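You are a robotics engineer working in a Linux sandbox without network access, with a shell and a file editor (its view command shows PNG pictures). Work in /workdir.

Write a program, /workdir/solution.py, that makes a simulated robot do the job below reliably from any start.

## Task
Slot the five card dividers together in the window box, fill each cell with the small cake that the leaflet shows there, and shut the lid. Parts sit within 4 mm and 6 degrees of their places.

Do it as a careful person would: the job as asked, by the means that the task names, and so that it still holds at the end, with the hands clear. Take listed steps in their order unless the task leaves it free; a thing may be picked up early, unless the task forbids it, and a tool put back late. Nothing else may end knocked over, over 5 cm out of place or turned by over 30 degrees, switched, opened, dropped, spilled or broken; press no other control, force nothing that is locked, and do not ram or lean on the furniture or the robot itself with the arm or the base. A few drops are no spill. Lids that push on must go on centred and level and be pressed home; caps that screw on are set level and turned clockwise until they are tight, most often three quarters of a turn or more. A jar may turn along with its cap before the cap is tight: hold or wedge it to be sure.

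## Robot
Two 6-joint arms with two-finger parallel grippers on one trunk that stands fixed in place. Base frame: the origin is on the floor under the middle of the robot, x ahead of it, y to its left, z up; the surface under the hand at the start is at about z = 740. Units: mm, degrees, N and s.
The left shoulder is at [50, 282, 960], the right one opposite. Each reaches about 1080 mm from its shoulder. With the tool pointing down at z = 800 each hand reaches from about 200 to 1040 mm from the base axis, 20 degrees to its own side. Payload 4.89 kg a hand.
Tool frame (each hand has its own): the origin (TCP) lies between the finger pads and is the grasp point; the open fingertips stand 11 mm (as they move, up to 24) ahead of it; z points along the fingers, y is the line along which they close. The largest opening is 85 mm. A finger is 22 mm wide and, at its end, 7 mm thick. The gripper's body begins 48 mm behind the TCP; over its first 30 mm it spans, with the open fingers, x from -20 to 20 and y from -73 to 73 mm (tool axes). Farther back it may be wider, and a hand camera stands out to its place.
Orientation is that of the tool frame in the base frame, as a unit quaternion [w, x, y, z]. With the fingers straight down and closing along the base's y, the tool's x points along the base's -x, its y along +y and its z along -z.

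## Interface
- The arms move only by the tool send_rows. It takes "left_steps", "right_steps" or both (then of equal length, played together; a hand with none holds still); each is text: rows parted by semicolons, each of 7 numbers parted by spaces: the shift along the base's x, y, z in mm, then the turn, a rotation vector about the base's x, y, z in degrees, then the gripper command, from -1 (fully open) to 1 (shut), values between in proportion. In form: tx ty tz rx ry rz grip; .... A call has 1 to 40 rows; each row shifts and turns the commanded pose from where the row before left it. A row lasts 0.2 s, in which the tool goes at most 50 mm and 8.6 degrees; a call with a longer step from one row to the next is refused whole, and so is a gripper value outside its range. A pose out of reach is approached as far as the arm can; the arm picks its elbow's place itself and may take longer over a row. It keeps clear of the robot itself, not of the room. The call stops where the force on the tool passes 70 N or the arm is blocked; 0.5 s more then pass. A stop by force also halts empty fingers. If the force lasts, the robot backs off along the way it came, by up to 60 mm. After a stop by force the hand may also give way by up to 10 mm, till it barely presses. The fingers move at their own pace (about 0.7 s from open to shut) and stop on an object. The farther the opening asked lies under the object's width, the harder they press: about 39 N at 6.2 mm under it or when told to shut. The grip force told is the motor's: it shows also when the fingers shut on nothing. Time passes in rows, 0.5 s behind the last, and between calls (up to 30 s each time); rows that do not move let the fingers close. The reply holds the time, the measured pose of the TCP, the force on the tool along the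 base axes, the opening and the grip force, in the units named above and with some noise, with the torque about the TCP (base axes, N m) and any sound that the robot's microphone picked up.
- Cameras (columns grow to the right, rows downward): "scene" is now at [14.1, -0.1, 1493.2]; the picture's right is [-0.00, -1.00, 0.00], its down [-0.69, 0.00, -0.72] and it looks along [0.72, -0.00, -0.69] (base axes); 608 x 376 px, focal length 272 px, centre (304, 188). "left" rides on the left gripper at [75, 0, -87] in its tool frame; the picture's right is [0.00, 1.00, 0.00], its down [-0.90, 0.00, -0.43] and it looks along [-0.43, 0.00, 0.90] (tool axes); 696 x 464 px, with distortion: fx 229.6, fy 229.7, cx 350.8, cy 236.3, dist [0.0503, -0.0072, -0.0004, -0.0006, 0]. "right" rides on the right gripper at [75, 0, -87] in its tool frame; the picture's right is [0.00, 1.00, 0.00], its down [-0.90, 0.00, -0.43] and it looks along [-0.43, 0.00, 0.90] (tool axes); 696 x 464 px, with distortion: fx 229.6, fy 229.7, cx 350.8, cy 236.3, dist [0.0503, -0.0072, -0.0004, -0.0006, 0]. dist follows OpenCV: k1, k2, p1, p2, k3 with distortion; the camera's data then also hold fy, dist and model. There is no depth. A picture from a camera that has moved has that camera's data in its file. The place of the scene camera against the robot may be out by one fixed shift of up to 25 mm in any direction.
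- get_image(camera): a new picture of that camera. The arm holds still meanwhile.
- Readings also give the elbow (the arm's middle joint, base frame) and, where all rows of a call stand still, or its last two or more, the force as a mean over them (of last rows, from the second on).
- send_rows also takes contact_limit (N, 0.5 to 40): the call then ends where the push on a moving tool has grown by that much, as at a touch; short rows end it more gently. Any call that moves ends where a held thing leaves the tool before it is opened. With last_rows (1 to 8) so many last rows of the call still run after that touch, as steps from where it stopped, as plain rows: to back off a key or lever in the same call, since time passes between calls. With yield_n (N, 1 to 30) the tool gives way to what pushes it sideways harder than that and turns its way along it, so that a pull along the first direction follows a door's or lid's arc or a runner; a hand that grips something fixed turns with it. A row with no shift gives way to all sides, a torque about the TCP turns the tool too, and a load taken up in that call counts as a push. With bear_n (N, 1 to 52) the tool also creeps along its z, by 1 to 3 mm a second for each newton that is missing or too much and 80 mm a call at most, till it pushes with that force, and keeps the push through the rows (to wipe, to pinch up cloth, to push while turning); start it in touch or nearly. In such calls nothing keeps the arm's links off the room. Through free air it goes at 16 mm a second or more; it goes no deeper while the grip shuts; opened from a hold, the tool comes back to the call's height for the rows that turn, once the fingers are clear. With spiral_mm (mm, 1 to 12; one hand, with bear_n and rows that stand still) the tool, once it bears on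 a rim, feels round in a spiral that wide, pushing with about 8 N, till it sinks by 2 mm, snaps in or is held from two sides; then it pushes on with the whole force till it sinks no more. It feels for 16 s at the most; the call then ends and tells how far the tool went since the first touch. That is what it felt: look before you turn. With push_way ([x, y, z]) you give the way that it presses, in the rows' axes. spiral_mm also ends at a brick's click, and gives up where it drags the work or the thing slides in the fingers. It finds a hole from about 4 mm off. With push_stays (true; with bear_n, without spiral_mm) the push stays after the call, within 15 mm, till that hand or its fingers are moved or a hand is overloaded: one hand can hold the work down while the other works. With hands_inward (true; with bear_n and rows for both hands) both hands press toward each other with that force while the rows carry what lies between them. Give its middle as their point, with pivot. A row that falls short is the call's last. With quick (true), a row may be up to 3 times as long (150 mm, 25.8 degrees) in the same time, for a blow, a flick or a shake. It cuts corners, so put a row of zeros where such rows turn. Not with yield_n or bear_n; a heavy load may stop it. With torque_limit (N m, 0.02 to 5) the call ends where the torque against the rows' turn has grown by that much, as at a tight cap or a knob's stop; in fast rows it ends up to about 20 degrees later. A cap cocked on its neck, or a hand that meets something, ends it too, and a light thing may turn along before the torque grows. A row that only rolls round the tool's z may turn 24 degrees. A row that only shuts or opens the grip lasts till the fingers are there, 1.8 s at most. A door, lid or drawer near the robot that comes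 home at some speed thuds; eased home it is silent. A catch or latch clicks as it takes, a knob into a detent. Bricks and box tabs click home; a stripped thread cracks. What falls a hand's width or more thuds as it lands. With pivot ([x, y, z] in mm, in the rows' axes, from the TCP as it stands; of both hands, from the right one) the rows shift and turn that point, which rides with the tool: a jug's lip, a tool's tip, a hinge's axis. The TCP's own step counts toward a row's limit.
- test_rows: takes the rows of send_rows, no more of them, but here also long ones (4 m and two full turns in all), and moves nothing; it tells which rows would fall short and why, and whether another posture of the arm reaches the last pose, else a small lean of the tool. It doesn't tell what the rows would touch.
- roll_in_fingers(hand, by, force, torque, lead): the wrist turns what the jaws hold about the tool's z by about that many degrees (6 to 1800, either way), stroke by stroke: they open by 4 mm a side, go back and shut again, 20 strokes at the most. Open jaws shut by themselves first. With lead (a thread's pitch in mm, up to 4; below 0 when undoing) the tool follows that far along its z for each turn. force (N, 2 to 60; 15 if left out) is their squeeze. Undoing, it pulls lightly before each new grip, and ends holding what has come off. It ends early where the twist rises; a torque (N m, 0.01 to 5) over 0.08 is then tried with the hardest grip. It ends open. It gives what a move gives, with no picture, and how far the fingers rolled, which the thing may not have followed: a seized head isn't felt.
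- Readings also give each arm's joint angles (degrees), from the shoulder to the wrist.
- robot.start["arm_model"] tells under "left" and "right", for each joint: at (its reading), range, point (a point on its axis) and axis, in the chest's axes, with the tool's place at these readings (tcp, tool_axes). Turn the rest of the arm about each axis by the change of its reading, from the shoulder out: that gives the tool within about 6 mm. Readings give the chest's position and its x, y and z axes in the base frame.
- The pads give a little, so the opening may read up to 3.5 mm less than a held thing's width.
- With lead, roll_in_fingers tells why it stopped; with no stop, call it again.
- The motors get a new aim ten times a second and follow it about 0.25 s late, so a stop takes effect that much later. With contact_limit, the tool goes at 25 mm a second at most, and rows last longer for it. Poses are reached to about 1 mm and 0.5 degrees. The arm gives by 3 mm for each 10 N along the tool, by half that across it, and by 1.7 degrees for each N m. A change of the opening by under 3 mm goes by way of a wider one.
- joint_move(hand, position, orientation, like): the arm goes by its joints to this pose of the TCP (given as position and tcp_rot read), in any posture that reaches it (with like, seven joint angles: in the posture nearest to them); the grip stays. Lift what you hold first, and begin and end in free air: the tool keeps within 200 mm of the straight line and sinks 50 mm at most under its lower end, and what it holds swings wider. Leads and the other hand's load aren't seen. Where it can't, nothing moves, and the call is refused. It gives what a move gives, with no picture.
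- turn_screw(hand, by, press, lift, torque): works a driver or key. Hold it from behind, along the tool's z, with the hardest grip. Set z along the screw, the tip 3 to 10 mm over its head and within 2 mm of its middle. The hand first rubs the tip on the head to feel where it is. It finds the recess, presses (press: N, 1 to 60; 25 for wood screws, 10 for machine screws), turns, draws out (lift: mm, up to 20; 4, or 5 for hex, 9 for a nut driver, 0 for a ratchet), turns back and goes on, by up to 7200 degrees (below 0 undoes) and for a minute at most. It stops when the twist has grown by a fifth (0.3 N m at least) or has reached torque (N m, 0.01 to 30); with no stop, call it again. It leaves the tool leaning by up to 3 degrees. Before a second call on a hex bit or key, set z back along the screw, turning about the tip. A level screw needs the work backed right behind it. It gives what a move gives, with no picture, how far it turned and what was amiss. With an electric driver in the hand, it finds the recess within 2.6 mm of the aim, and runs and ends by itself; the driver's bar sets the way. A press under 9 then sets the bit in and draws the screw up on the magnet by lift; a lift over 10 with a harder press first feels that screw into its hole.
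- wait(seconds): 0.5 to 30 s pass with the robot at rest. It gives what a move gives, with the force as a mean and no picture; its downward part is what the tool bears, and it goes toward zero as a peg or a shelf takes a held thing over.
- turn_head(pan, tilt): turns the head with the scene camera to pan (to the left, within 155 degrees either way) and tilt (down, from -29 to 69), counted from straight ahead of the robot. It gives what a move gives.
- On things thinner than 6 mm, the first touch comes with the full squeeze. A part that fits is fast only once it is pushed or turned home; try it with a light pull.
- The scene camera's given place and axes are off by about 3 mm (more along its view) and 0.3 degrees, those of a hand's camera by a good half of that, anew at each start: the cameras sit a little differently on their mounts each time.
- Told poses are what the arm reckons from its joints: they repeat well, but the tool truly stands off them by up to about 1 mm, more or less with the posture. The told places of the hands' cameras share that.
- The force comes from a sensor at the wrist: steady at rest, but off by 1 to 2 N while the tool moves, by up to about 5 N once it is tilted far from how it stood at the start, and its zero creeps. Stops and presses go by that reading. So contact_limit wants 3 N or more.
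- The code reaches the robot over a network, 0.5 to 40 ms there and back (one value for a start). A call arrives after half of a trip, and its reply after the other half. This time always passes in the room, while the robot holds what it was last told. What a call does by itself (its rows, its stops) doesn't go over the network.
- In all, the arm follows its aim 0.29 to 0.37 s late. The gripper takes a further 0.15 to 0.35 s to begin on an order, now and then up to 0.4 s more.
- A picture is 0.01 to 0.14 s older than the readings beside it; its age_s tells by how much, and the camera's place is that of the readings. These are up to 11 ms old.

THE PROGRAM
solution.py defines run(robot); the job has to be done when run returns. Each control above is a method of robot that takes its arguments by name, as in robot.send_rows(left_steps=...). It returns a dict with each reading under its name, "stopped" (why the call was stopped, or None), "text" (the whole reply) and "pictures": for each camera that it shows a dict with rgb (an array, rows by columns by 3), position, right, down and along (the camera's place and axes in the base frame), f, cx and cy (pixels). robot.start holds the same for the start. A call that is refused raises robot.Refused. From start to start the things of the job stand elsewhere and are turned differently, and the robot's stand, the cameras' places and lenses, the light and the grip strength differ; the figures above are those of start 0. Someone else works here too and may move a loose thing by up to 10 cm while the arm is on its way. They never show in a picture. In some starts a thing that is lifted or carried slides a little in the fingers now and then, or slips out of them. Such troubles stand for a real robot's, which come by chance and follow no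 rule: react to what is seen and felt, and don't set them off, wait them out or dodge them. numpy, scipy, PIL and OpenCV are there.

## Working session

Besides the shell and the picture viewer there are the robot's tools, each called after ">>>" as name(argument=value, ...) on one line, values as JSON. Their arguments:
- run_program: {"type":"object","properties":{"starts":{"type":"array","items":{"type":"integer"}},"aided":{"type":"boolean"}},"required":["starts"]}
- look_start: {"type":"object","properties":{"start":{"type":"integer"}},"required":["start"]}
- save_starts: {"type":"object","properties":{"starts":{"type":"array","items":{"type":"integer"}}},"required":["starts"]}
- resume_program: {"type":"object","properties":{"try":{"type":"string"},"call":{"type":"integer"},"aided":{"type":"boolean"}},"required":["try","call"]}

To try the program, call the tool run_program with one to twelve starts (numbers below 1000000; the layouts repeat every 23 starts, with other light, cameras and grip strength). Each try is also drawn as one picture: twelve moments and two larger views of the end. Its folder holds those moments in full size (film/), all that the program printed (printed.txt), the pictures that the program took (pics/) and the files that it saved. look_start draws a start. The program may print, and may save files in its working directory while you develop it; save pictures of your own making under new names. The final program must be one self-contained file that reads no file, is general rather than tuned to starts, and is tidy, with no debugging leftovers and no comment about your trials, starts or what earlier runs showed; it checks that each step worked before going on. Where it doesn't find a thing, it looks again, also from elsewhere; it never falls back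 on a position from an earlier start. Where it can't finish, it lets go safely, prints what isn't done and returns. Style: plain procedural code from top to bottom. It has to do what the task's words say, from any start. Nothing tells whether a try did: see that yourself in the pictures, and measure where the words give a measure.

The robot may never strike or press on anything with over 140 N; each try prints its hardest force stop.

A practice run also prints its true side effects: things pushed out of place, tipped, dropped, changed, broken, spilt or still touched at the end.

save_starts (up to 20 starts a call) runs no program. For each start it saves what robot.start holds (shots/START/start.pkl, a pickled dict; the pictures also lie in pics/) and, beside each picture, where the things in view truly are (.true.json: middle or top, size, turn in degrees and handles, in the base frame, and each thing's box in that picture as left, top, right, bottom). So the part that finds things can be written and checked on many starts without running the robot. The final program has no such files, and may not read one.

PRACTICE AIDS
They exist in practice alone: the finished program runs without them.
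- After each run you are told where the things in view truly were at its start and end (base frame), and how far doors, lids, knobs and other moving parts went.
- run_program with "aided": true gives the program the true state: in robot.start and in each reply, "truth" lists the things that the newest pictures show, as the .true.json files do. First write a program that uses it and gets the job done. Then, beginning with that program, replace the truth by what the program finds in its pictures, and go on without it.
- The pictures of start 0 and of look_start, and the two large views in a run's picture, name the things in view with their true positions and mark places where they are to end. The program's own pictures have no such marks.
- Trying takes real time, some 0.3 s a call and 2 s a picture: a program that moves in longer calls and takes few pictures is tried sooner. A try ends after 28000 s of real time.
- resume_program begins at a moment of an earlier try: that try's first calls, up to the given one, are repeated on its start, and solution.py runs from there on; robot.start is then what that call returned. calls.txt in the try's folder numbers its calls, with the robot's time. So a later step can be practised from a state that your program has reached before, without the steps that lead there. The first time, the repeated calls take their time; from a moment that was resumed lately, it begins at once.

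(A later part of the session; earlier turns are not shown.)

>>> run_program(starts=[260,261,262,263,264,265,266,267,268,269,270,271], aided=false)

```text
start 260: the program ran to its end; ended at 1031 s after 665 calls; force stops 0; side effects: none; picture: runs/067_start260/film.png
truly, at the start (base frame, mm): window box middle [912.0, 142.0, 775.0], turned 4.0 degrees; long divider middle [838.0, -110.0, 766.0], turned 0.0 degrees; short divider middle [763.0, -148.0, 766.0], turned 0.0 degrees; short divider middle [763.0, -186.0, 766.0], turned 0.0 degrees; short divider middle [763.0, -224.0, 766.0], turned 0.0 degrees; short divider middle [763.0, -262.0, 766.0], turned 0.0 degrees; steamed cake middle [896.0, 461.0, 759.0], turned 167.0 degrees; steamed cake middle [827.0, 513.0, 759.0], turned -10.0 degrees; sesame ball middle [801.0, -2.0, 771.0], turned 2.0 degrees; sesame ball middle [741.0, 259.0, 771.0], turned 133.0 degrees; coconut cake middle [869.0, 353.0, 771.0], turned 159.0 degrees; coconut cake middle [916.0, 24.0, 771.0], turned -94.0 degrees; chocolate cake middle [711.0, 158.0, 771.0], turned 150.0 degrees; chocolate cake middle [720.0, 376.0, 771.0], turned 59.0 degrees; yam cake middle [978.0, -300.0, 759.0], turned 18.0 degrees; yam cake middle [733.0, -57.0, 771.0], turned -167.0 degrees
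truly, at the end (base frame, mm): window box middle [808.0, 81.0, 775.0], turned -75.0 degrees; long divider middle [808.0, 81.0, 769.0], turned -75.0 degrees; short divider middle [785.0, 168.0, 769.0], turned 14.0 degrees; short divider middle [800.0, 110.0, 769.0], turned 15.0 degrees; short divider middle [815.0, 52.0, 769.0], turned 14.0 degrees; short divider middle [831.0, -6.0, 769.0], turned 15.0 degrees; steamed cake middle [808.0, 205.0, 774.0], turned 165.0 degrees; steamed cake middle [749.0, 189.0, 774.0], turned 10.0 degrees; sesame ball middle [761.0, 133.0, 774.0], turned 10.0 degrees; sesame ball middle [822.0, 148.0, 774.0], turned 130.0 degrees; coconut cake middle [777.0, 74.0, 774.0], turned 159.0 degrees; coconut cake middle [838.0, 90.0, 774.0], turned -56.0 degrees; chocolate cake middle [853.0, 31.0, 774.0], turned -148.0 degrees; chocolate cake middle [793.0, 15.0, 774.0], turned 56.0 degrees; yam cake middle [869.0, -28.0, 774.0], turned 19.0 degrees; yam cake middle [807.0, -44.0, 774.0], turned -168.0 degrees
truly, parts that move: window box lid turns from 0 (shut) to 125 (open) degrees: 125.8 at the start, 125.8 to 128.5 on the way, 128.5 at the end; door turns from 0 (shut) to 100 (open) degrees: 0 at the start, 0 to 0 on the way, 0 at the end; door lever turns from 0 (shut) to 40 (open) degrees: -0 at the start, -0 to -0 on the way, -0 at the end

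start 261: the program ran to its end; ended at 958 s after 633 calls; force stops 0; side effects: none; picture: runs/067_start261/film.png
truly, at the start (base frame, mm): window box middle [889.0, 68.0, 775.0], turned 89.0 degrees; long divider middle [788.0, -160.0, 766.0], turned 0.0 degrees; short divider middle [713.0, -198.0, 766.0], turned 0.0 degrees; short divider middle [713.0, -236.0, 766.0], turned 0.0 degrees; short divider middle [713.0, -274.0, 766.0], turned 0.0 degrees; short divider middle [713.0, -312.0, 766.0], turned 0.0 degrees; steamed cake middle [656.0, 381.0, 771.0], turned -1.0 degrees; steamed cake middle [640.0, 232.0, 771.0], turned -166.0 degrees; sesame ball middle [903.0, -220.0, 771.0], turned -143.0 degrees; sesame ball middle [760.0, 370.0, 771.0], turned -116.0 degrees; coconut cake middle [692.0, 31.0, 771.0], turned 123.0 degrees; coconut cake middle [808.0, -362.0, 759.0], turned 22.0 degrees; chocolate cake middle [1019.0, 334.0, 759.0], turned -171.0 degrees; chocolate cake middle [850.0, 348.0, 771.0], turned 79.0 degrees; yam cake middle [730.0, -362.0, 759.0], turned 155.0 degrees; yam cake middle [974.0, -331.0, 759.0], turned -78.0 degrees
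truly, at the end (base frame, mm): window box middle [768.0, 42.0, 775.0], turned -81.0 degrees; long divider middle [768.0, 41.0, 769.0], turned -81.0 degrees; short divider middle [753.0, 130.0, 769.0], turned 10.0 degrees; short divider middle [763.0, 71.0, 769.0], turned 9.0 degrees; short divider middle [773.0, 12.0, 769.0], turned 10.0 degrees; short divider middle [783.0, -47.0, 769.0], turned 10.0 degrees; steamed cake middle [780.0, 164.0, 774.0], turned -5.0 degrees; steamed cake middle [719.0, 156.0, 774.0], turned -172.0 degrees; sesame ball middle [728.0, 95.0, 774.0], turned -150.0 degrees; sesame ball middle [789.0, 106.0, 774.0], turned -122.0 degrees; coconut cake middle [797.0, 47.0, 774.0], turned 118.0 degrees; coconut cake middle [738.0, 36.0, 774.0], turned 16.0 degrees; chocolate cake middle [747.0, -23.0, 774.0], turned 54.0 degrees; chocolate cake middle [807.0, -13.0, 774.0], turned 73.0 degrees; yam cake middle [757.0, -82.0, 774.0], turned 149.0 degrees; yam cake middle [819.0, -72.0, 774.0], turned -83.0 degrees
Trouble: a cake is not where it was

start 262: the program ran to its end; ended at 1387 s after 875 calls; force stops 0; side effects: none; picture: runs/067_start262/film.png
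truly, at the start (base frame, mm): window box middle [866.0, -20.0, 775.0], turned -90.0 degrees; long divider middle [788.0, -210.0, 766.0], turned 0.0 degrees; short divider middle [713.0, -248.0, 766.0], turned 0.0 degrees; short divider middle [713.0, -286.0, 766.0], turned 0.0 degrees; short divider middle [713.0, -324.0, 766.0], turned 0.0 degrees; short divider middle [713.0, -362.0, 766.0], turned 0.0 degrees; steamed cake middle [681.0, 308.0, 771.0], turned 154.0 degrees; steamed cake middle [637.0, 7.0, 771.0], turned -41.0 degrees; sesame ball middle [882.0, -434.0, 759.0], turned -140.0 degrees; sesame ball middle [729.0, 87.0, 771.0], turned 53.0 degrees; coconut cake middle [940.0, 317.0, 771.0], turned -136.0 degrees; coconut cake middle [665.0, -131.0, 771.0], turned -25.0 degrees; chocolate cake middle [673.0, 204.0, 771.0], turned -104.0 degrees; chocolate cake middle [758.0, 183.0, 771.0], turned 166.0 degrees; yam cake middle [917.0, -270.0, 771.0], turned 8.0 degrees; yam cake middle [742.0, -77.0, 771.0], turned 164.0 degrees
truly, at the end (base frame, mm): window box middle [814.0, 11.0, 775.0], turned -109.0 degrees; long divider middle [814.0, 11.0, 769.0], turned 71.0 degrees; short divider middle [843.0, 96.0, 769.0], turned -19.0 degrees; short divider middle [824.0, 39.0, 769.0], turned -19.0 degrees; short divider middle [804.0, -17.0, 769.0], turned -19.0 degrees; short divider middle [784.0, -74.0, 769.0], turned -19.0 degrees; steamed cake middle [883.0, 112.0, 774.0], turned 149.0 degrees; steamed cake middle [824.0, 133.0, 774.0], turned -45.0 degrees; sesame ball middle [804.0, 78.0, 774.0], turned -71.0 degrees; sesame ball middle [863.0, 56.0, 774.0], turned 51.0 degrees; coconut cake middle [844.0, 1.0, 774.0], turned -140.0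 degrees; coconut cake middle [785.0, 22.0, 774.0], turned -30.0 degrees; chocolate cake middle [766.0, -35.0, 774.0], turned -105.0 degrees; chocolate cake middle [825.0, -55.0, 774.0], turned 164.0 degrees; yam cake middle [745.0, -93.0, 774.0], turned -47.0 degrees; yam cake middle [803.0, -114.0, 774.0], turned 170.0 degrees
Trouble: the left hand was stopped: stopped in row 6 (left hand): the held thing left the tool; the commanded pose is now the measured one
Trouble: the divider does not find its slots
Trouble: the right hand was stopped: stopped in row 8 (right hand): the held thing left the tool; the commanded pose is now the measured one
Trouble: the right hand was stopped: stopped in row 11 (right hand): the held thing left the tool; the commanded pose is now the measured one

start 263: the program ran to its end; ended at 1185 s after 762 calls; force stops 0; side effects: none; picture: runs/067_start263/film.png
truly, at the start (base frame, mm): window box middle [862.0, -63.0, 775.0], turned -90.0 degrees; long divider middle [786.0, -254.0, 766.0], turned 0.0 degrees; short divider middle [711.0, -292.0, 766.0], turned 0.0 degrees; short divider middle [711.0, -330.0, 766.0], turned 0.0 degrees; short divider middle [712.0, -368.0, 766.0], turned 0.0 degrees; short divider middle [712.0, -406.0, 766.0], turned 0.0 degrees; steamed cake middle [642.0, 279.0, 771.0], turned -24.0 degrees; steamed cake middle [660.0, -92.0, 771.0], turned 63.0 degrees; sesame ball middle [842.0, -508.0, 759.0], turned -94.0 degrees; sesame ball middle [916.0, 363.0, 759.0], turned 82.0 degrees; coconut cake middle [759.0, 210.0, 771.0], turned -127.0 degrees; coconut cake middle [901.0, -443.0, 759.0], turned 0.0 degrees; chocolate cake middle [737.0, -24.0, 771.0], turned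 52.0 degrees; chocolate cake middle [771.0, 316.0, 759.0], turned -55.0 degrees; yam cake middle [728.0, -163.0, 771.0], turned 119.0 degrees; yam cake middle [1024.0, -338.0, 759.0], turned -52.0 degrees
truly, at the end (base frame, mm): window box middle [812.0, -17.0, 775.0], turned -80.0 degrees; long divider middle [811.0, -17.0, 769.0], turned -79.0 degrees; short divider middle [795.0, 72.0, 769.0], turned 10.0 degrees; short divider middle [806.0, 13.0, 769.0], turned 10.0 degrees; short divider middle [817.0, -46.0, 769.0], turned 10.0 degrees; short divider middle [828.0, -105.0, 769.0], turned 10.0 degrees; steamed cake middle [759.0, 94.0, 774.0], turned -27.0 degrees; steamed cake middle [820.0, 107.0, 774.0], turned 59.0 degrees; sesame ball middle [831.0, 48.0, 774.0], turned -99.0 degrees; sesame ball middle [770.0, 36.0, 774.0], turned -151.0 degrees; coconut cake middle [781.0, -23.0, 774.0], turned -130.0 degrees; coconut cake middle [843.0, -11.0, 774.0], turned -6.0 degrees; chocolate cake middle [793.0, -82.0, 774.0], turned 50.0 degrees; chocolate cake middle [854.0, -71.0, 774.0], turned -60.0 degrees; yam cake middle [865.0, -130.0, 774.0], turned 112.0 degrees; yam cake middle [803.0, -142.0, 774.0], turned 95.0 degrees
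truly, parts that move: window box lid turns from 0 (shut) to 125 (open) degrees: 127.8 at the start, 127.8 to 128 on the way, 128 at the end; door turns from 0 (shut) to 100 (open) degrees: 0 at the start, 0 to 0 on the way, 0 at the end; door lever turns from 0 (shut) to 40 (open) degrees: -0 at the start, -0 to -0 on the way, -0 at the end
Trouble: the left hand was stopped: stopped in row 3 (left hand): the held thing left the tool; the commanded pose is now the measured one
Trouble: the right hand was stopped: stopped in row 14 (right hand): the held thing left the tool; the commanded pose is now the measured one

start 264: the program ran to its end; ended at 924 s after 607 calls; force stops 0; side effects: none; picture: runs/067_start264/film.png
truly, at the start (base frame, mm): window box middle [900.0, 110.0, 775.0], turned -94.0 degrees; long divider middle [790.0, -160.0, 766.0], turned 0.0 degrees; short divider middle [715.0, -198.0, 766.0], turned 0.0 degrees; short divider middle [715.0, -236.0, 766.0], turned 0.0 degrees; short divider middle [715.0, -274.0, 766.0], turned 0.0 degrees; short divider middle [714.0, -312.0, 766.0], turned 0.0 degrees; steamed cake middle [760.0, 189.0, 771.0], turned -76.0 degrees; steamed cake middle [665.0, 158.0, 771.0], turned -55.0 degrees; sesame ball middle [718.0, -119.0, 771.0], turned 1.0 degrees; sesame ball middle [635.0, 267.0, 771.0], turned -20.0 degrees; coconut cake middle [743.0, 96.0, 771.0], turned -117.0 degrees; coconut cake middle [799.0, -405.0, 759.0], turned 49.0 degrees; chocolate cake middle [743.0, 339.0, 771.0], turned -86.0 degrees; chocolate cake middle [754.0, 22.0, 771.0], turned 160.0 degrees; yam cake middle [908.0, -264.0, 771.0], turned 58.0 degrees; yam cake middle [935.0, -380.0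, 759.0], turned 141.0 degrees
truly, at the end (base frame, mm): window box middle [818.0, 57.0, 775.0], turned -83.0 degrees; long divider middle [818.0, 57.0, 769.0], turned -83.0 degrees; short divider middle [807.0, 146.0, 769.0], turned 7.0 degrees; short divider middle [814.0, 87.0, 769.0], turned 6.0 degrees; short divider middle [821.0, 28.0, 769.0], turned 7.0 degrees; short divider middle [828.0, -33.0, 769.0], turned 7.0 degrees; steamed cake middle [835.0, 179.0, 774.0], turned -72.0 degrees; steamed cake middle [772.0, 171.0, 774.0], turned -50.0 degrees; sesame ball middle [780.0, 112.0, 774.0], turned 9.0 degrees; sesame ball middle [841.0, 120.0, 774.0], turned -12.0 degrees; coconut cake middle [788.0, 53.0, 774.0], turned -119.0 degrees; coconut cake middle [848.0, 62.0, 774.0], turned 53.0 degrees; chocolate cake middle [795.0, -6.0, 774.0], turned -78.0 degrees; chocolate cake middle [856.0, 1.0, 774.0], turned 166.0 degrees; yam cake middle [803.0, -65.0, 774.0], turned 62.0 degrees; yam cake middle [863.0, -60.0, 774.0], turned 150.0 degrees
Trouble: a cake is not where it was

start 265: the program ran to its end; ended at 954 s after 634 calls; force stops 0; side effects: none; picture: runs/067_start265/film.png
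truly, at the start (base frame, mm): window box middle [866.0, 130.0, 775.0], turned -90.0 degrees; long divider middle [788.0, -60.0, 766.0], turned 0.0 degrees; short divider middle [713.0, -98.0, 766.0], turned 0.0 degrees; short divider middle [713.0, -136.0, 766.0], turned 0.0 degrees; short divider middle [713.0, -174.0, 766.0], turned 0.0 degrees; short divider middle [713.0, -212.0, 766.0], turned 0.0 degrees; steamed cake middle [794.0, 338.0, 771.0], turned -49.0 degrees; steamed cake middle [766.0, 211.0, 771.0], turned -6.0 degrees; sesame ball middle [676.0, 52.0, 771.0], turned 179.0 degrees; sesame ball middle [940.0, 349.0, 771.0], turned 150.0 degrees; coconut cake middle [685.0, 177.0, 771.0], turned 129.0 degrees; coconut cake middle [900.0, -177.0, 771.0], turned 94.0 degrees; chocolate cake middle [631.0, 525.0, 761.0], turned -2.0 degrees; chocolate cake middle [675.0, 392.0, 771.0], turned 107.0 degrees; yam cake middle [760.0, 65.0, 771.0], turned -122.0 degrees; yam cake middle [908.0, -257.0, 759.0], turned -173.0 degrees
truly, at the end (base frame, mm): window box middle [742.0, 130.0, 775.0], turned -79.0 degrees; long divider middle [742.0, 130.0, 769.0], turned -79.0 degrees; short divider middle [726.0, 219.0, 769.0], turned 11.0 degrees; short divider middle [737.0, 160.0, 769.0], turned 10.0 degrees; short divider middle [748.0, 101.0, 769.0], turned 11.0 degrees; short divider middle [759.0, 41.0, 769.0], turned 11.0 degrees; steamed cake middle [691.0, 241.0, 774.0], turned -173.0 degrees; steamed cake middle [751.0, 252.0, 774.0], turned -48.0 degrees; sesame ball middle [762.0, 195.0, 774.0], turned 173.0 degrees; sesame ball middle [700.0, 183.0, 774.0], turned 163.0 degrees; coconut cake middle [712.0, 124.0, 774.0], turned -115.0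 degrees; coconut cake middle [773.0, 136.0, 774.0], turned 90.0 degrees; chocolate cake middle [722.0, 65.0, 774.0], turned -154.0 degrees; chocolate cake middle [785.0, 77.0, 774.0], turned 100.0 degrees; yam cake middle [733.0, 6.0, 774.0], turned -127.0 degrees; yam cake middle [796.0, 18.0, 774.0], turned -179.0 degrees

start 266: the program ran to its end; ended at 1088 s after 703 calls; force stops 0; side effects: none; picture: runs/067_start266/film.png
truly, at the start (base frame, mm): window box middle [912.0, 29.0, 775.0], turned 69.0 degrees; long divider middle [788.0, -160.0, 766.0], turned 0.0 degrees; short divider middle [713.0, -198.0, 766.0], turned 0.0 degrees; short divider middle [713.0, -236.0, 766.0], turned 0.0 degrees; short divider middle [713.0, -274.0, 766.0], turned 0.0 degrees; short divider middle [713.0, -312.0, 766.0], turned 0.0 degrees; steamed cake middle [814.0, 352.0, 771.0], turned -101.0 degrees; steamed cake middle [652.0, -74.0, 771.0], turned -81.0 degrees; sesame ball middle [882.0, -401.0, 759.0], turned -174.0 degrees; sesame ball middle [660.0, 415.0, 759.0], turned -67.0 degrees; coconut cake middle [872.0, 246.0, 771.0], turned 133.0 degrees; coconut cake middle [950.0, -370.0, 759.0], turned -124.0 degrees; chocolate cake middle [709.0, 62.0, 771.0], turned -74.0 degrees; chocolate cake middle [906.0, 346.0, 771.0], turned -129.0 degrees; yam cake middle [998.0, -239.0, 759.0], turned -33.0 degrees; yam cake middle [732.0, -384.0, 759.0], turned 120.0 degrees
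truly, at the end (base frame, mm): window box middle [798.0, 28.0, 775.0], turned -81.0 degrees; long divider middle [798.0, 28.0, 769.0], turned -81.0 degrees; short divider middle [783.0, 117.0, 769.0], turned 10.0 degrees; short divider middle [793.0, 58.0, 769.0], turned 10.0 degrees; short divider middle [803.0, -2.0, 769.0], turned 10.0 degrees; short divider middle [812.0, -60.0, 769.0], turned 10.0 degrees; steamed cake middle [809.0, 152.0, 774.0], turned -108.0 degrees; steamed cake middle [749.0, 143.0, 774.0], turned -87.0 degrees; sesame ball middle [819.0, 92.0, 774.0], turned -178.0 degrees; sesame ball middle [757.0, 83.0, 774.0], turned -72.0 degrees; coconut cake middle [768.0, 24.0, 774.0], turned -111.0 degrees; coconut cake middle [829.0, 34.0, 774.0], turned -130.0 degrees; chocolate cake middle [840.0, -24.0, 774.0], turned -80.0 degrees; chocolate cake middle [778.0, -37.0, 774.0], turned -132.0 degrees; yam cake middle [787.0, -95.0, 774.0], turned -40.0 degrees; yam cake middle [850.0, -85.0, 774.0], turned 112.0 degrees
Trouble: the left hand was stopped: stopped in row 8 (left hand): the held thing left the tool; the commanded pose is now the measured one
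Trouble: the right hand was stopped: stopped in row 2 (right hand): the held thing left the tool; the commanded pose is now the measured one

start 267: the program ran to its end; ended at 812 s after 521 calls; force stops 0; side effects: none; picture: runs/067_start267/film.png
truly, at the start (base frame, mm): window box middle [934.0, 29.0, 775.0], turned 128.0 degrees; long divider middle [788.0, -160.0, 766.0], turned 0.0 degrees; short divider middle [713.0, -198.0, 766.0], turned 0.0 degrees; short divider middle [713.0, -236.0, 766.0], turned 0.0 degrees; short divider middle [713.0, -274.0, 766.0], turned 0.0 degrees; short divider middle [713.0, -312.0, 766.0], turned 0.0 degrees; steamed cake middle [640.0, 409.0, 759.0], turned 123.0 degrees; steamed cake middle [637.0, 21.0, 771.0], turned -40.0 degrees; sesame ball middle [744.0, -45.0, 771.0], turned 46.0 degrees; sesame ball middle [748.0, 366.0, 771.0], turned 4.0 degrees; coconut cake middle [658.0, -67.0, 771.0], turned 53.0 degrees; coconut cake middle [865.0, -397.0, 759.0], turned -151.0 degrees; chocolate cake middle [918.0, 427.0, 761.0], turned -5.0 degrees; chocolate cake middle [758.0, 245.0, 771.0], turned 64.0 degrees; yam cake middle [739.0, -378.0, 759.0], turned 145.0 degrees; yam cake middle [636.0, -371.0, 759.0], turned -148.0 degrees
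truly, at the end (base frame, mm): window box middle [802.0, 30.0, 775.0], turned -82.0 degrees; long divider middle [802.0, 29.0, 769.0], turned -82.0 degrees; short divider middle [790.0, 119.0, 769.0], turned 8.0 degrees; short divider middle [798.0, 59.0, 769.0], turned 8.0 degrees; short divider middle [806.0, 0.0, 769.0], turned 8.0 degrees; short divider middle [815.0, -60.0, 769.0], turned 8.0 degrees; steamed cake middle [816.0, 153.0, 774.0], turned 114.0 degrees; steamed cake middle [755.0, 145.0, 774.0], turned -17.0 degrees; sesame ball middle [824.0, 95.0, 774.0], turned 39.0 degrees; sesame ball middle [763.0, 86.0, 774.0], turned -2.0 degrees; coconut cake middle [771.0, 26.0, 774.0], turned 47.0 degrees; coconut cake middle [833.0, 35.0, 774.0], turned -157.0 degrees; chocolate cake middle [779.0, -34.0, 774.0], turned -176.0 degrees; chocolate cake middle [842.0, -25.0, 774.0], turned 56.0 degrees; yam cake middle [789.0, -93.0, 774.0], turned 136.0 degrees; yam cake middle [851.0, -85.0, 774.0], turned -157.0 degrees

start 268: the program ran to its end; ended at 1120 s after 699 calls; force stops 0; side effects: none; picture: runs/067_start268/film.png
truly, at the start (base frame, mm): window box middle [822.0, 27.0, 775.0], turned 157.0 degrees; long divider middle [788.0, -160.0, 766.0], turned 0.0 degrees; short divider middle [713.0, -198.0, 766.0], turned 0.0 degrees; short divider middle [713.0, -236.0, 766.0], turned 0.0 degrees; short divider middle [713.0, -274.0, 766.0], turned 0.0 degrees; short divider middle [713.0, -312.0, 766.0], turned 0.0 degrees; steamed cake middle [895.0, 415.0, 759.0], turned -116.0 degrees; steamed cake middle [732.0, 411.0, 764.0], turned 170.0 degrees; sesame ball middle [920.0, -373.0, 759.0], turned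 130.0 degrees; sesame ball middle [1016.0, 351.0, 759.0], turned -99.0 degrees; coconut cake middle [709.0, 341.0, 771.0], turned -4.0 degrees; coconut cake middle [712.0, -393.0, 759.0], turned -171.0 degrees; chocolate cake middle [1024.0, 281.0, 761.0], turned -114.0 degrees; chocolate cake middle [812.0, 414.0, 759.0], turned -24.0 degrees; yam cake middle [852.0, -262.0, 771.0], turned 161.0 degrees; yam cake middle [812.0, -383.0, 759.0], turned -44.0 degrees
truly, at the end (base frame, mm): window box middle [798.0, 27.0, 775.0], turned -83.0 degrees; long divider middle [798.0, 27.0, 769.0], turned -83.0 degrees; short divider middle [786.0, 116.0, 769.0], turned 8.0 degrees; short divider middle [794.0, 56.0, 769.0], turned 8.0 degrees; short divider middle [801.0, -3.0, 769.0], turned 8.0 degrees; short divider middle [810.0, -63.0, 769.0], turned 7.0 degrees; steamed cake middle [813.0, 150.0, 774.0], turned -122.0 degrees; steamed cake middle [754.0, 142.0, 774.0], turned 177.0 degrees; sesame ball middle [821.0, 90.0, 774.0], turned 120.0 degrees; sesame ball middle [758.0, 82.0, 774.0], turned -15.0 degrees; coconut cake middle [829.0, 30.0, 774.0], turned 4.0 degrees; coconut cake middle [767.0, 22.0, 774.0], turned -161.0 degrees; chocolate cake middle [775.0, -38.0, 774.0], turned 97.0 degrees; chocolate cake middle [837.0, -30.0, 774.0], turned -32.0 degrees; yam cake middle [784.0, -96.0, 774.0], turned 153.0 degrees; yam cake middle [843.0, -88.0, 774.0], turned -48.0 degrees

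start 269: the program ran to its end; ended at 971 s after 621 calls; force stops 0; side effects: none; picture: runs/067_start269/film.png
truly, at the start (base frame, mm): window box middle [866.0, -20.0, 775.0], turned -90.0 degrees; long divider middle [788.0, -210.0, 766.0], turned 0.0 degrees; short divider middle [713.0, -248.0, 766.0], turned 0.0 degrees; short divider middle [713.0, -286.0, 766.0], turned 0.0 degrees; short divider middle [713.0, -324.0, 766.0], turned 0.0 degrees; short divider middle [713.0, -362.0, 766.0], turned 0.0 degrees; steamed cake middle [696.0, 14.0, 771.0], turned -158.0 degrees; steamed cake middle [658.0, 316.0, 771.0], turned -146.0 degrees; sesame ball middle [743.0, -451.0, 759.0], turned 14.0 degrees; sesame ball middle [743.0, 404.0, 759.0], turned 55.0 degrees; coconut cake middle [869.0, 209.0, 771.0], turned 66.0 degrees; coconut cake middle [907.0, -446.0, 759.0], turned 86.0 degrees; chocolate cake middle [676.0, 120.0, 771.0], turned 154.0 degrees; chocolate cake middle [756.0, -118.0, 771.0], turned -9.0 degrees; yam cake middle [985.0, -401.0, 759.0], turned -85.0 degrees; yam cake middle [686.0, -135.0, 771.0], turned 77.0 degrees
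truly, at the end (base frame, mm): window box middle [831.0, -22.0, 775.0], turned -71.0 degrees; long divider middle [831.0, -21.0, 769.0], turned -71.0 degrees; short divider middle [802.0, 64.0, 769.0], turned 19.0 degrees; short divider middle [822.0, 7.0, 769.0], turned 19.0 degrees; short divider middle [842.0, -50.0, 769.0], turned 19.0 degrees; short divider middle [861.0, -106.0, 769.0], turned 20.0 degrees; steamed cake middle [822.0, 101.0, 774.0], turned -153.0 degrees; steamed cake middle [762.0, 82.0, 774.0], turned -142.0 degrees; sesame ball middle [842.0, 45.0, 774.0], turned 16.0 degrees; sesame ball middle [782.0, 24.0, 774.0], turned -13.0 degrees; coconut cake middle [802.0, -31.0, 774.0], turned 173.0 degrees; coconut cake middle [862.0, -11.0, 774.0], turned 90.0 degrees; chocolate cake middle [823.0, -88.0, 774.0], turned 158.0 degrees; chocolate cake middle [881.0, -66.0, 774.0], turned -7.0 degrees; yam cake middle [842.0, -143.0, 774.0], turned -143.0 degrees; yam cake middle [902.0, -124.0, 774.0], turned 81.0 degrees
truly, parts that move: door turns from 0 (shut) to 100 (open) degrees: 0 at the start, 0 to 0 on the way, 0 at the end; window box lid turns from 0 (shut) to 125 (open) degrees: 126 at the start, 126 to 129.2 on the way, 129.2 at the end
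Trouble: the right hand was stopped: stopped in row 2 (right hand): the held thing left the tool; the commanded pose is now the measured one

start 270: the program ran to its end; ended at 802 s after 518 calls; force stops 0; side effects: none; picture: runs/067_start270/film.png
truly, at the start (base frame, mm): window box middle [879.0, -112.0, 775.0], turned 27.0 degrees; long divider middle [788.0, -260.0, 766.0], turned 0.0 degrees; short divider middle [713.0, -298.0, 766.0], turned 0.0 degrees; short divider middle [713.0, -336.0, 766.0], turned 0.0 degrees; short divider middle [713.0, -374.0, 766.0], turned 0.0 degrees; short divider middle [713.0, -412.0, 766.0], turned 0.0 degrees; steamed cake middle [919.0, 327.0, 761.0], turned -47.0 degrees; steamed cake middle [1024.0, 174.0, 759.0], turned 6.0 degrees; sesame ball middle [977.0, -460.0, 759.0], turned -28.0 degrees; sesame ball middle [945.0, 111.0, 771.0], turned 47.0 degrees; coconut cake middle [789.0, 202.0, 771.0], turned -104.0 degrees; coconut cake middle [780.0, -469.0, 759.0], turned 111.0 degrees; chocolate cake middle [666.0, 164.0, 771.0], turned 20.0 degrees; chocolate cake middle [766.0, 276.0, 771.0], turned 16.0 degrees; yam cake middle [936.0, -315.0, 771.0], turned -141.0 degrees; yam cake middle [656.0, -179.0, 771.0], turned -37.0 degrees
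truly, at the end (base frame, mm): window box middle [785.0, -10.0, 775.0], turned -93.0 degrees; long divider middle [786.0, -9.0, 769.0], turned 87.0 degrees; short divider middle [791.0, 81.0, 769.0], turned -4.0 degrees; short divider middle [787.0, 21.0, 769.0], turned -4.0 degrees; short divider middle [784.0, -39.0, 769.0], turned -4.0 degrees; short divider middle [781.0, -99.0, 769.0], turned -4.0 degrees; steamed cake middle [892.0, 418.0, 759.0], turned -134.0 degrees; steamed cake middle [1006.0, 100.0, 759.0], turned 6.0 degrees; sesame ball middle [977.0, -460.0, 759.0], turned -28.0 degrees; sesame ball middle [916.0, 220.0, 771.0], turned 47.0 degrees; coconut cake middle [789.0, 202.0, 771.0], turned -104.0 degrees; coconut cake middle [780.0, -469.0, 759.0], turned 111.0 degrees; chocolate cake middle [666.0, 164.0, 771.0], turned 20.0 degrees; chocolate cake middle [766.0, 276.0, 771.0], turned 16.0 degrees; yam cake middle [936.0, -315.0, 771.0], turned -141.0 degrees; yam cake middle [656.0, -179.0, 771.0], turned -37.0 degrees
Trouble: a cake is not where it was
Trouble: no hand gets a view of [1004.  100.  759.]
Trouble: no hand gets a view of [1005.  100.  759.]
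Trouble: no hand gets a view of [1005.   99.  759.]
Trouble: no hand gets a view of [1004.  100.  759.]
Trouble: no hand gets a view of [1004.  100.  759.]
Given up: no hand gets a view of [1004.  100.  759.]. Not done: 0 dividers, 10 cakes and the lid.

start 271: the program ran to its end; ended at 1941 s after 1245 calls; force stops 0; side effects: kue talam1 broken; picture: runs/067_start271/film.png
truly, at the start (base frame, mm): window box middle [894.0, 96.0, 775.0], turned 148.0 degrees; long divider middle [777.0, -109.0, 766.0], turned 0.0 degrees; short divider middle [702.0, -146.0, 766.0], turned 0.0 degrees; short divider middle [702.0, -184.0, 766.0], turned 0.0 degrees; short divider middle [701.0, -222.0, 766.0], turned 0.0 degrees; short divider middle [701.0, -260.0, 766.0], turned 0.0 degrees; steamed cake middle [830.0, 467.0, 759.0], turned -76.0 degrees; steamed cake middle [642.0, 105.0, 771.0], turned -95.0 degrees; sesame ball middle [839.0, -317.0, 759.0], turned 31.0 degrees; sesame ball middle [694.0, 250.0, 771.0], turned -86.0 degrees; coconut cake middle [625.0, 37.0, 771.0], turned 56.0 degrees; coconut cake middle [642.0, -62.0, 771.0], turned -103.0 degrees; chocolate cake middle [671.0, 463.0, 764.0], turned 139.0 degrees; chocolate cake middle [828.0, 402.0, 771.0], turned 1.0 degrees; yam cake middle [919.0, -271.0, 771.0], turned 43.0 degrees; yam cake middle [700.0, -307.0, 759.0], turned 164.0 degrees
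truly, at the end (base frame, mm): window box middle [800.0, 79.0, 775.0], turned -93.0 degrees; long divider middle [800.0, 78.0, 769.0], turned 87.0 degrees; short divider middle [805.0, 168.0, 769.0], turned -4.0 degrees; short divider middle [801.0, 108.0, 769.0], turned -3.0 degrees; short divider middle [798.0, 48.0, 769.0], turned -3.0 degrees; short divider middle [795.0, -12.0, 769.0], turned -3.0 degrees; steamed cake middle [776.0, 200.0, 774.0], turned -149.0 degrees; steamed cake middle [837.0, 197.0, 774.0], turned -99.0 degrees; sesame ball middle [772.0, 139.0, 774.0], turned 30.0 degrees; sesame ball middle [834.0, 136.0, 774.0], turned -89.0 degrees; coconut cake middle [829.0, 76.0, 774.0], turned 53.0 degrees; coconut cake middle [767.0, 80.0, 774.0], turned -104.0 degrees; chocolate cake middle [767.0, 20.0, 774.0], turned 136.0 degrees; chocolate cake middle [828.0, 17.0, 774.0], turned -3.0 degrees; yam cake middle [824.0, -44.0, 774.0], turned 39.0 degrees; yam cake middle [659.0, -201.0, 772.0], turned 58.0 degrees
Trouble: the left hand was stopped: stopped in row 11 (left hand): the held thing left the tool; the commanded pose is now the measured one
Trouble: the cake has slid in the fingers or out of them
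Trouble: the left hand was stopped: it fell short
Trouble: a cake is not where it was
Trouble: a cake is not where it was
Trouble: no yam cake can be brought to its cell
Trouble: a cake is not where it was
Given up: a cake is not where it was. Not done: 0 dividers, 1 cakes and the lid.
```

View /workdir/runs/067_start270/film.png

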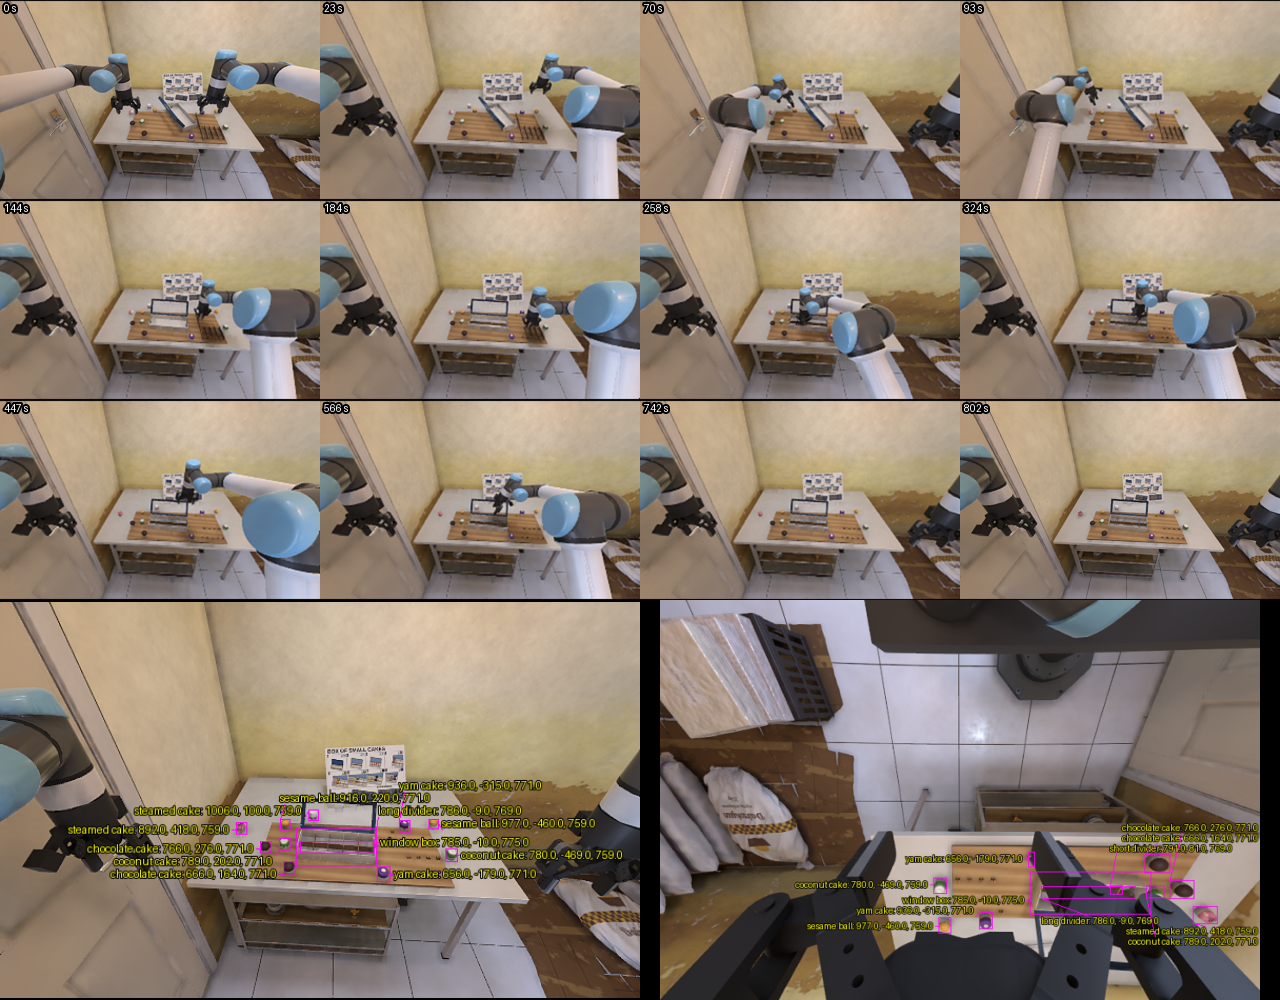

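View /workdir/runs/067_start271/film.png

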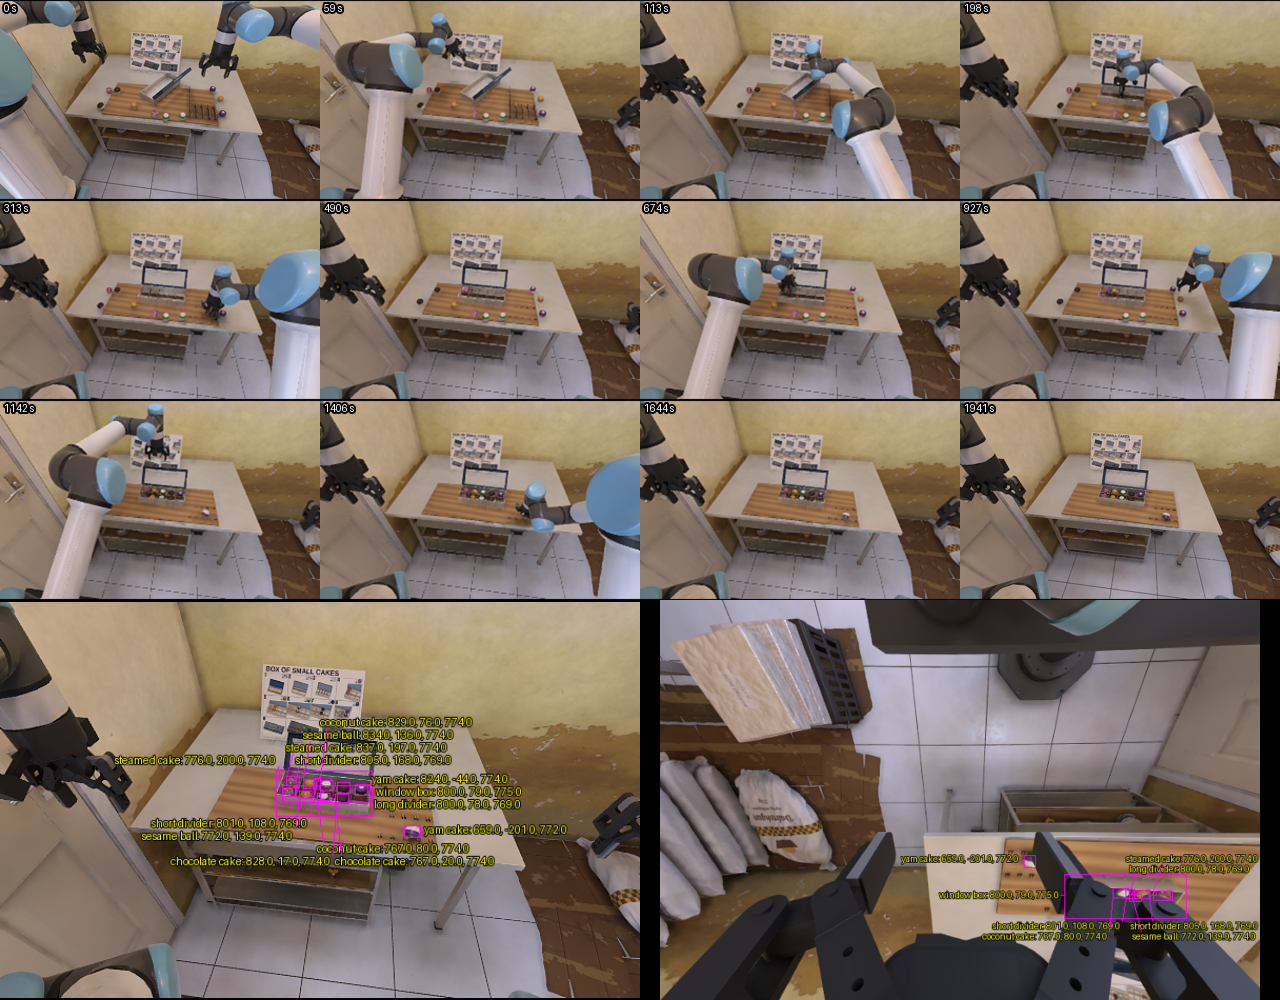

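```bash
cd /workdir && cat dev/p8_look.py
```

```text
# ---------------------------------------------------------------- looking round

CAMERA, SIGHT = np.array([75.0, 0.0, -87.0]), np.array([-0.26, 0.0, 0.966])
SURVEYS = (((740, 380, 1010, 0, 10), (890, 380, 1010, 0, 10), (880, 120, 1010, 0, 10), (740, 120, 1010, 0, 10)),
           ((700, 470, 980, 30, 0), (880, 470, 980, 30, 25), (930, 250, 980, -30, 25), (900, 20, 980, -40, 25),
            (720, 20, 980, -60, 5), (680, 250, 980, 0, 0)))


def look(hand):
    """A picture by the hand's camera, taken once the arm has come to rest."""
    rest(hand)
    shot = state["robot"].get_image(camera=hand)["pictures"][hand]
    return make_view(hand, shot, measured(hand), opening(hand))


def viewpoints(target, distances, yaws, pitches):
    """Tool poses whose camera faces a point, whether each hand can take them, and whether the lid is in between."""
    choices = combinations(distances, yaws, pitches)
    poses = np.column_stack([np.zeros((len(choices), 3)), choices[:, 1:]])
    sights = tool_axes(poses) @ SIGHT * choices[:, :1]
    poses[:, :3] = target - sights - tool_axes(poses) @ CAMERA
    lines = target - sights[:, None] * np.linspace(0.15, 1.0, 30)[:, None]
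    good = {hand: room_along(hand, poses[:, None], 85.0, obstacles()) > 15.0 for hand in SIDE}
    return poses, good, gaps(lines, 12.0, lid_blocks(state["box"], state["lid"])) < 0.0


def views_of(target, distance, count, hands=tuple(SIDE)):
    """Pictures of a point: one from as steeply above as can be, the others from directions far apart."""
    poses, good, hidden = viewpoints(target, [distance], np.arange(-150.0, 151.0, 30.0), (-15.0, 0.0, 15.0, 25.0))
    hand = max(hands, key=lambda hand: good[hand].sum())
    if not good[hand].any():
        raise Trouble("no hand gets a view of %s" % np.round(target))
    costs = 0.001 * abs(poses[:, 3]) + 0.5 * hidden + 1e3 * ~good[hand]
    ways, views = tool_axes(poses) @ SIGHT, []
    merits, apart = -3.0 * ways[:, 2], np.full(len(poses), 2.0)
    for _ in range(count):
        best = np.argmax(merits - costs)
        travel(hand, poses[best], None if state["held"][hand] else 85.0)
        views.append(look(hand))
        merits = apart = np.minimum(apart, np.linalg.norm(ways - ways[best], axis=1))
    return views


def survey(stations):
    """Pictures of the table by both hands, from these poses of the left hand and their mirror images."""
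    views = []
    for hand, side in SIDE.items():
        own = []
        for station in stations:
            pose = within_reach(hand, np.multiply(station, (1, side, 1, side, 1)))
            while clearance(hand, pose, 85.0, room_blocks())[0] < 25.0:
                pose[:2] -= (5.0, 15.0)
            travel(hand, pose, 85.0)
            own.append(look(hand))
        if hand not in state["white"]:
            calibrate_camera(hand, own)
        views += own
    return views


def read_leaflet():
    """Notes which kind of cake the leaflet shows in each cell. Tells whether it could be read."""
    foot = np.array([*state["board"][:2] + (395.0, -100.0), TABLE_Z + 20.0])
    poses, good, hidden = viewpoints(foot, np.arange(340.0, 700.0, 40.0), np.arange(-45.0, 46.0, 7.5),
                                     np.arange(15.0, 46.0, 5.0))
    costs = np.linalg.norm(poses[:, :3] - foot, axis=1) + 2.0 * abs(poses[:, 3]) + 500.0 * hidden
    costs, readings = costs + 1e6 * ~(good["left"] | good["right"]), []
    while costs.min() < 1e6 and len(readings) < 8 and min(readings, default=[1.0])[0] > 0.1:
        best = costs.argmin()
        hand = "right" if good["right"][best] else "left"
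        travel(hand, poses[best], 85.0)
        readings.append(min(map(read_panel, leaflet_panels(look(hand))), default=(1e3, [])))
        costs += 400.0 * (np.linalg.norm(poses[:, :3] - poses[best, :3], axis=1) < 100.0)
    miss, kinds = min(readings, default=(1e3, []))
    state["kinds"] = kinds if miss < 0.17 else []
    return miss < 0.17


def settled(views, cake):
    """A nearly upright cake stands on the board or on the table, or it leans on the board's edge."""
    if tilt_of(cake) > 45.0:
        return cake
    local = to_frame(state["board"], cake["middle"])[:2]
    beyond = abs(local) - BOARD_HALF
    ways = [(ground(cake["middle"]) + CAKE_HEIGHT / 2, UP)]
    if -8.0 < beyond.max() < 30.0:
        outward = turn_z(state["board"][2])[:2, beyond.argmax()] * np.sign(local[beyond.argmax()])
        ways = [(TABLE_Z + CAKE_HEIGHT / 2, UP), (BOARD_Z + CAKE_HEIGHT / 2, UP),
                (TABLE_Z + rest_height(LEANING), leaned(LEANING * outward))]
    near = nearest_views(views, cake["middle"], 4)
    fits = [fit_level(near, dict(cake, middle=np.append(cake["middle"][:2], z), axis=axis)) for z, axis in ways]
    return max(fits, key=lambda fit: fit["quality"])


def note_cakes(views):
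    """Notes the cakes that are not yet in their cells. Tells whether all ten are known."""
    state["cakes"] = cakes = cakes_at("cell")
    views = [past_lid(view) for view in views]
    found = [settled(views, cake) for cake in find_cakes(views)]
    for cake in sorted(found, key=lambda cake: cake["kind"] is None):
        if len(cakes) < len(CELLS) and (cake["kind"] is None or sum(cake["kind"] == c["kind"] for c in cakes) < 2):
            cakes.append(cake)
    return len(cakes) == len(CELLS)


def look_round():
    """Finds the board, the box, the cards and the cakes, from more places if need be. Tells whether it saw all."""
    views = []
    for stations in SURVEYS:
        views += survey(stations)
        board = state["board"] if "board" in state else find_board(views)
        box = find_box(views)
        if board is None or box is None:
            continue
        state["board"] = board
        note_box(box)
        note_lid(views)
        state["cards"] = state["cards"] or find_cards(views)
        if state["cards"] and note_cakes(views):
            return True
    if not state["cards"]:
        raise Trouble("the box and the dividers are not all to be seen")
    return False


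def note_box(box):
    """Notes where the box stands, and with it the cakes in it."""
    old = state.get("box", box)
    state["box"] = np.array([*box[:2], old[2] + wrap(box[2] - old[2])])
    for cake in cakes_at("cell", "astray"):
        cake["middle"] = to_world(box, to_frame(old, cake["middle"]))


def follow_box(views, spread=4.0):
    """Corrects the box's place from its rim in these views."""
    box, quality = fit_frame(views, rim_pairs(), state["box"], spread, spread / 3.0)
    if quality < 0.27:
        raise Trouble("the box is not where it was")
    note_box(box)


def box_stays(hand, view):
    """Tells whether the box is where it was. If not, the hand finds it anew from higher up, with what it holds."""
    try:
        follow_box([view])
        return True
    except Trouble:
        glide(hand, [within_reach(hand, raised(state["pose"][hand], RIM_Z + 170.0 - state["pose"][hand][2]))])
    views = views_of(to_world(state["box"], (0, 0, RIM_Z)), 290.0, 2, [hand])
    box = find_box(views)
    if box is None or np.linalg.norm(box[:2] - state["box"][:2]) + abs(wrap(box[2] - state["box"][2])) < 2.0:
        raise Trouble("the box is not to be seen")
    note_box(box)
    note_lid(views)
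    if state["lid"] < LID_OPEN:
        raise Trouble("the lid is in the way")
    return False


def carried(cake, pose):
    """A held cake as it lies when the tool is in this pose."""
    turn = tool_axes(pose) @ tool_axes(cake["grip"]).T
    return dict(cake, middle=pose[:3] + turn @ (cake["middle"] - cake["grip"][:3]), axis=turn @ cake["axis"])


def note_card(card, views):
    """Notes from the brown edge of its top whether a card is in its seat, loose beside or above it, or not there."""
    home, top, end = seat(card, state["box"]), FLOOR_Z + CARD_HEIGHT, card["length"] / 2 - 8.0
    view = min(views, key=lambda view: abs(to_frame(home, view["place"])[1]))
    far = -np.copysign(CARD_THICK / 2, to_frame(home, view["place"])[1])
    red, blue, _ = tones(view)
    pairs, short = edge((-end, far, top), (end, far, top), (0, -0.8 * far, 0), end / 20), card["length"] == SHORT_CARD
    frame, quality = fit_frame([dict(view, grey=red - blue)], pairs, home, 6.0, 14.0 if short else 6.0)
    beside = not short and abs(to_frame(home, to_world(frame, pairs[[0, -1], 0]))[:, 1] - far / 5).max() > 3.8
    if card["where"] != "box":
        card["where"] = "lost" if quality < 0.18 else "loose" if beside or card["proud"] > 7.0 else "box"
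    loose = card["where"] == "loose" and beside
    card["off"] = (frame - home) * (loose, loose, loose or short) * (quality >= 0.18)


def nearest_cell(cake):
    return int(np.argmin(np.linalg.norm(to_world(state["box"], CELLS) - cake["middle"], axis=1)))


def off_centre(cake):
    """The level way from a cake to the middle of its cell; for a stray, on a little, to make room by the walls."""
    middle = CELLS[nearest_cell(cake)] * ((0.98, 0.92, 1.0) if cake["where"] == "astray" else 1.0)
    return (to_world(state["box"], middle) - cake["middle"]) * (1.0, 1.0, 0.0)


def note_standing(cake, views):
    """Notes just where a cake stands in its cell, or that it stands there no more."""
    near = nearest_views(views, cake["middle"], 4)
    upright = fit_level(near, cake, 5.0)
    toppled = fit_colour(near, upright, True)
    cake["middle"] = upright["middle"]
    if upright["quality"] < 0.3 or (tilt_of(toppled) > 45.0 and toppled["quality"] > upright["quality"] + 0.05):
        cake["where"] = "lost"


def note_stray(cake, views):
    """Notes a cake found in the box: as in its place if it stands upright in a finished cell of its kind."""
    state["cakes"].append(cake)
    if cake["middle"][2] > CELLS[0, 2] + 8.0:
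        return
    cake["middle"][2] = CELLS[0, 2] + 2.0
    if tilt_of(cake) < 45.0:
        cake.update(middle=cake["middle"] - 2.0 * UP, axis=UP)
        cake.update(fit_level(nearest_views(views, cake["middle"], 4), cake, 3.0), cell=nearest_cell(cake))
        if len(cards_at("box")) == len(state["cards"]) and state["kinds"][cake["cell"]] == cake["kind"]:
            cake["where"] = "cell"


def look_into_box():
    """Notes how the cards and the cakes lie in the box."""
    views = [views_of(to_world(state["box"], (x, 0.0, RIM_Z - 12.0)), 190.0, 1)[0] for x in (-90.0, 0.0, 90.0)]
    follow_box(views)
    for card in cards_at("box", "loose", "lost"):
        note_card(card, views)
    views += views_of(to_world(state["box"], (0.0, 0.0, RIM_Z - 12.0)), 230.0, 3)[1:]
    for cake in cakes_at("cell"):
        note_standing(cake, views)
    state["cakes"] = cakes_at("table", "cell")
    for cake in find_strays(views):
        note_stray(cake, views)


def lid_angle(views):
    """How far the lid stands open: roughly from its dark skirt and front bar, finely from where the window begins."""
    def shown(along, above, weights, angle, shift=0.0):
        points = lid_point(np.linspace(-130, 130, 14)[:, None], along, above, angle) + [0.0, shift, 0.0]
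        return share(views, "lid", to_world(state["box"], points)).mean(0) @ weights - 0.03 * abs(shift)

    skirt = (119, 125, 131, 131, 131, 136, 136, 110), (0, 0, 0, -9, -17, 4, -23, 3), (1, 1, 1, 1, 1, -1, -1, -1)
    angles = np.arange(0.0, 166.0, 1.5)
    rough = max(angles, key=lambda angle: shown(*skirt, angle))
    quality, fine = max((shown((120, 124, 128, 111), 0, (1, 1, 1, -3), angle, shift), angle)
                        for angle in angles[abs(angles - rough) < 11.0] for shift in np.arange(-6.0, 6.1, 1.5))
    return fine if quality > 1.5 else rough


def note_lid(views):
    """Notes whether the lid has been knocked from where it rests."""
    angle = lid_angle(views)
    state["lid"] = angle if abs(angle - LID_OPEN) > 15.0 else LID_OPEN


def inspect(cake):
    """Looks at a cake on the table from three sides, and notes how it lies and of which kind it is."""
    views = [past_lid(view) for view in views_of(cake["middle"], 220.0, 3)]
    cake["where"] = "sought"
    found = [fit for fit in find_cakes(views, cake["middle"]) if apart_from(fit["middle"], cakes_at("table"))]
    if found:
        nearest = min(found, key=lambda fit: np.linalg.norm(fit["middle"] - cake["middle"]))
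        cake.update(settled(views, nearest))
    cake["where"] = "table"
    if not found:
        raise Trouble("a cake is not where it was")
```

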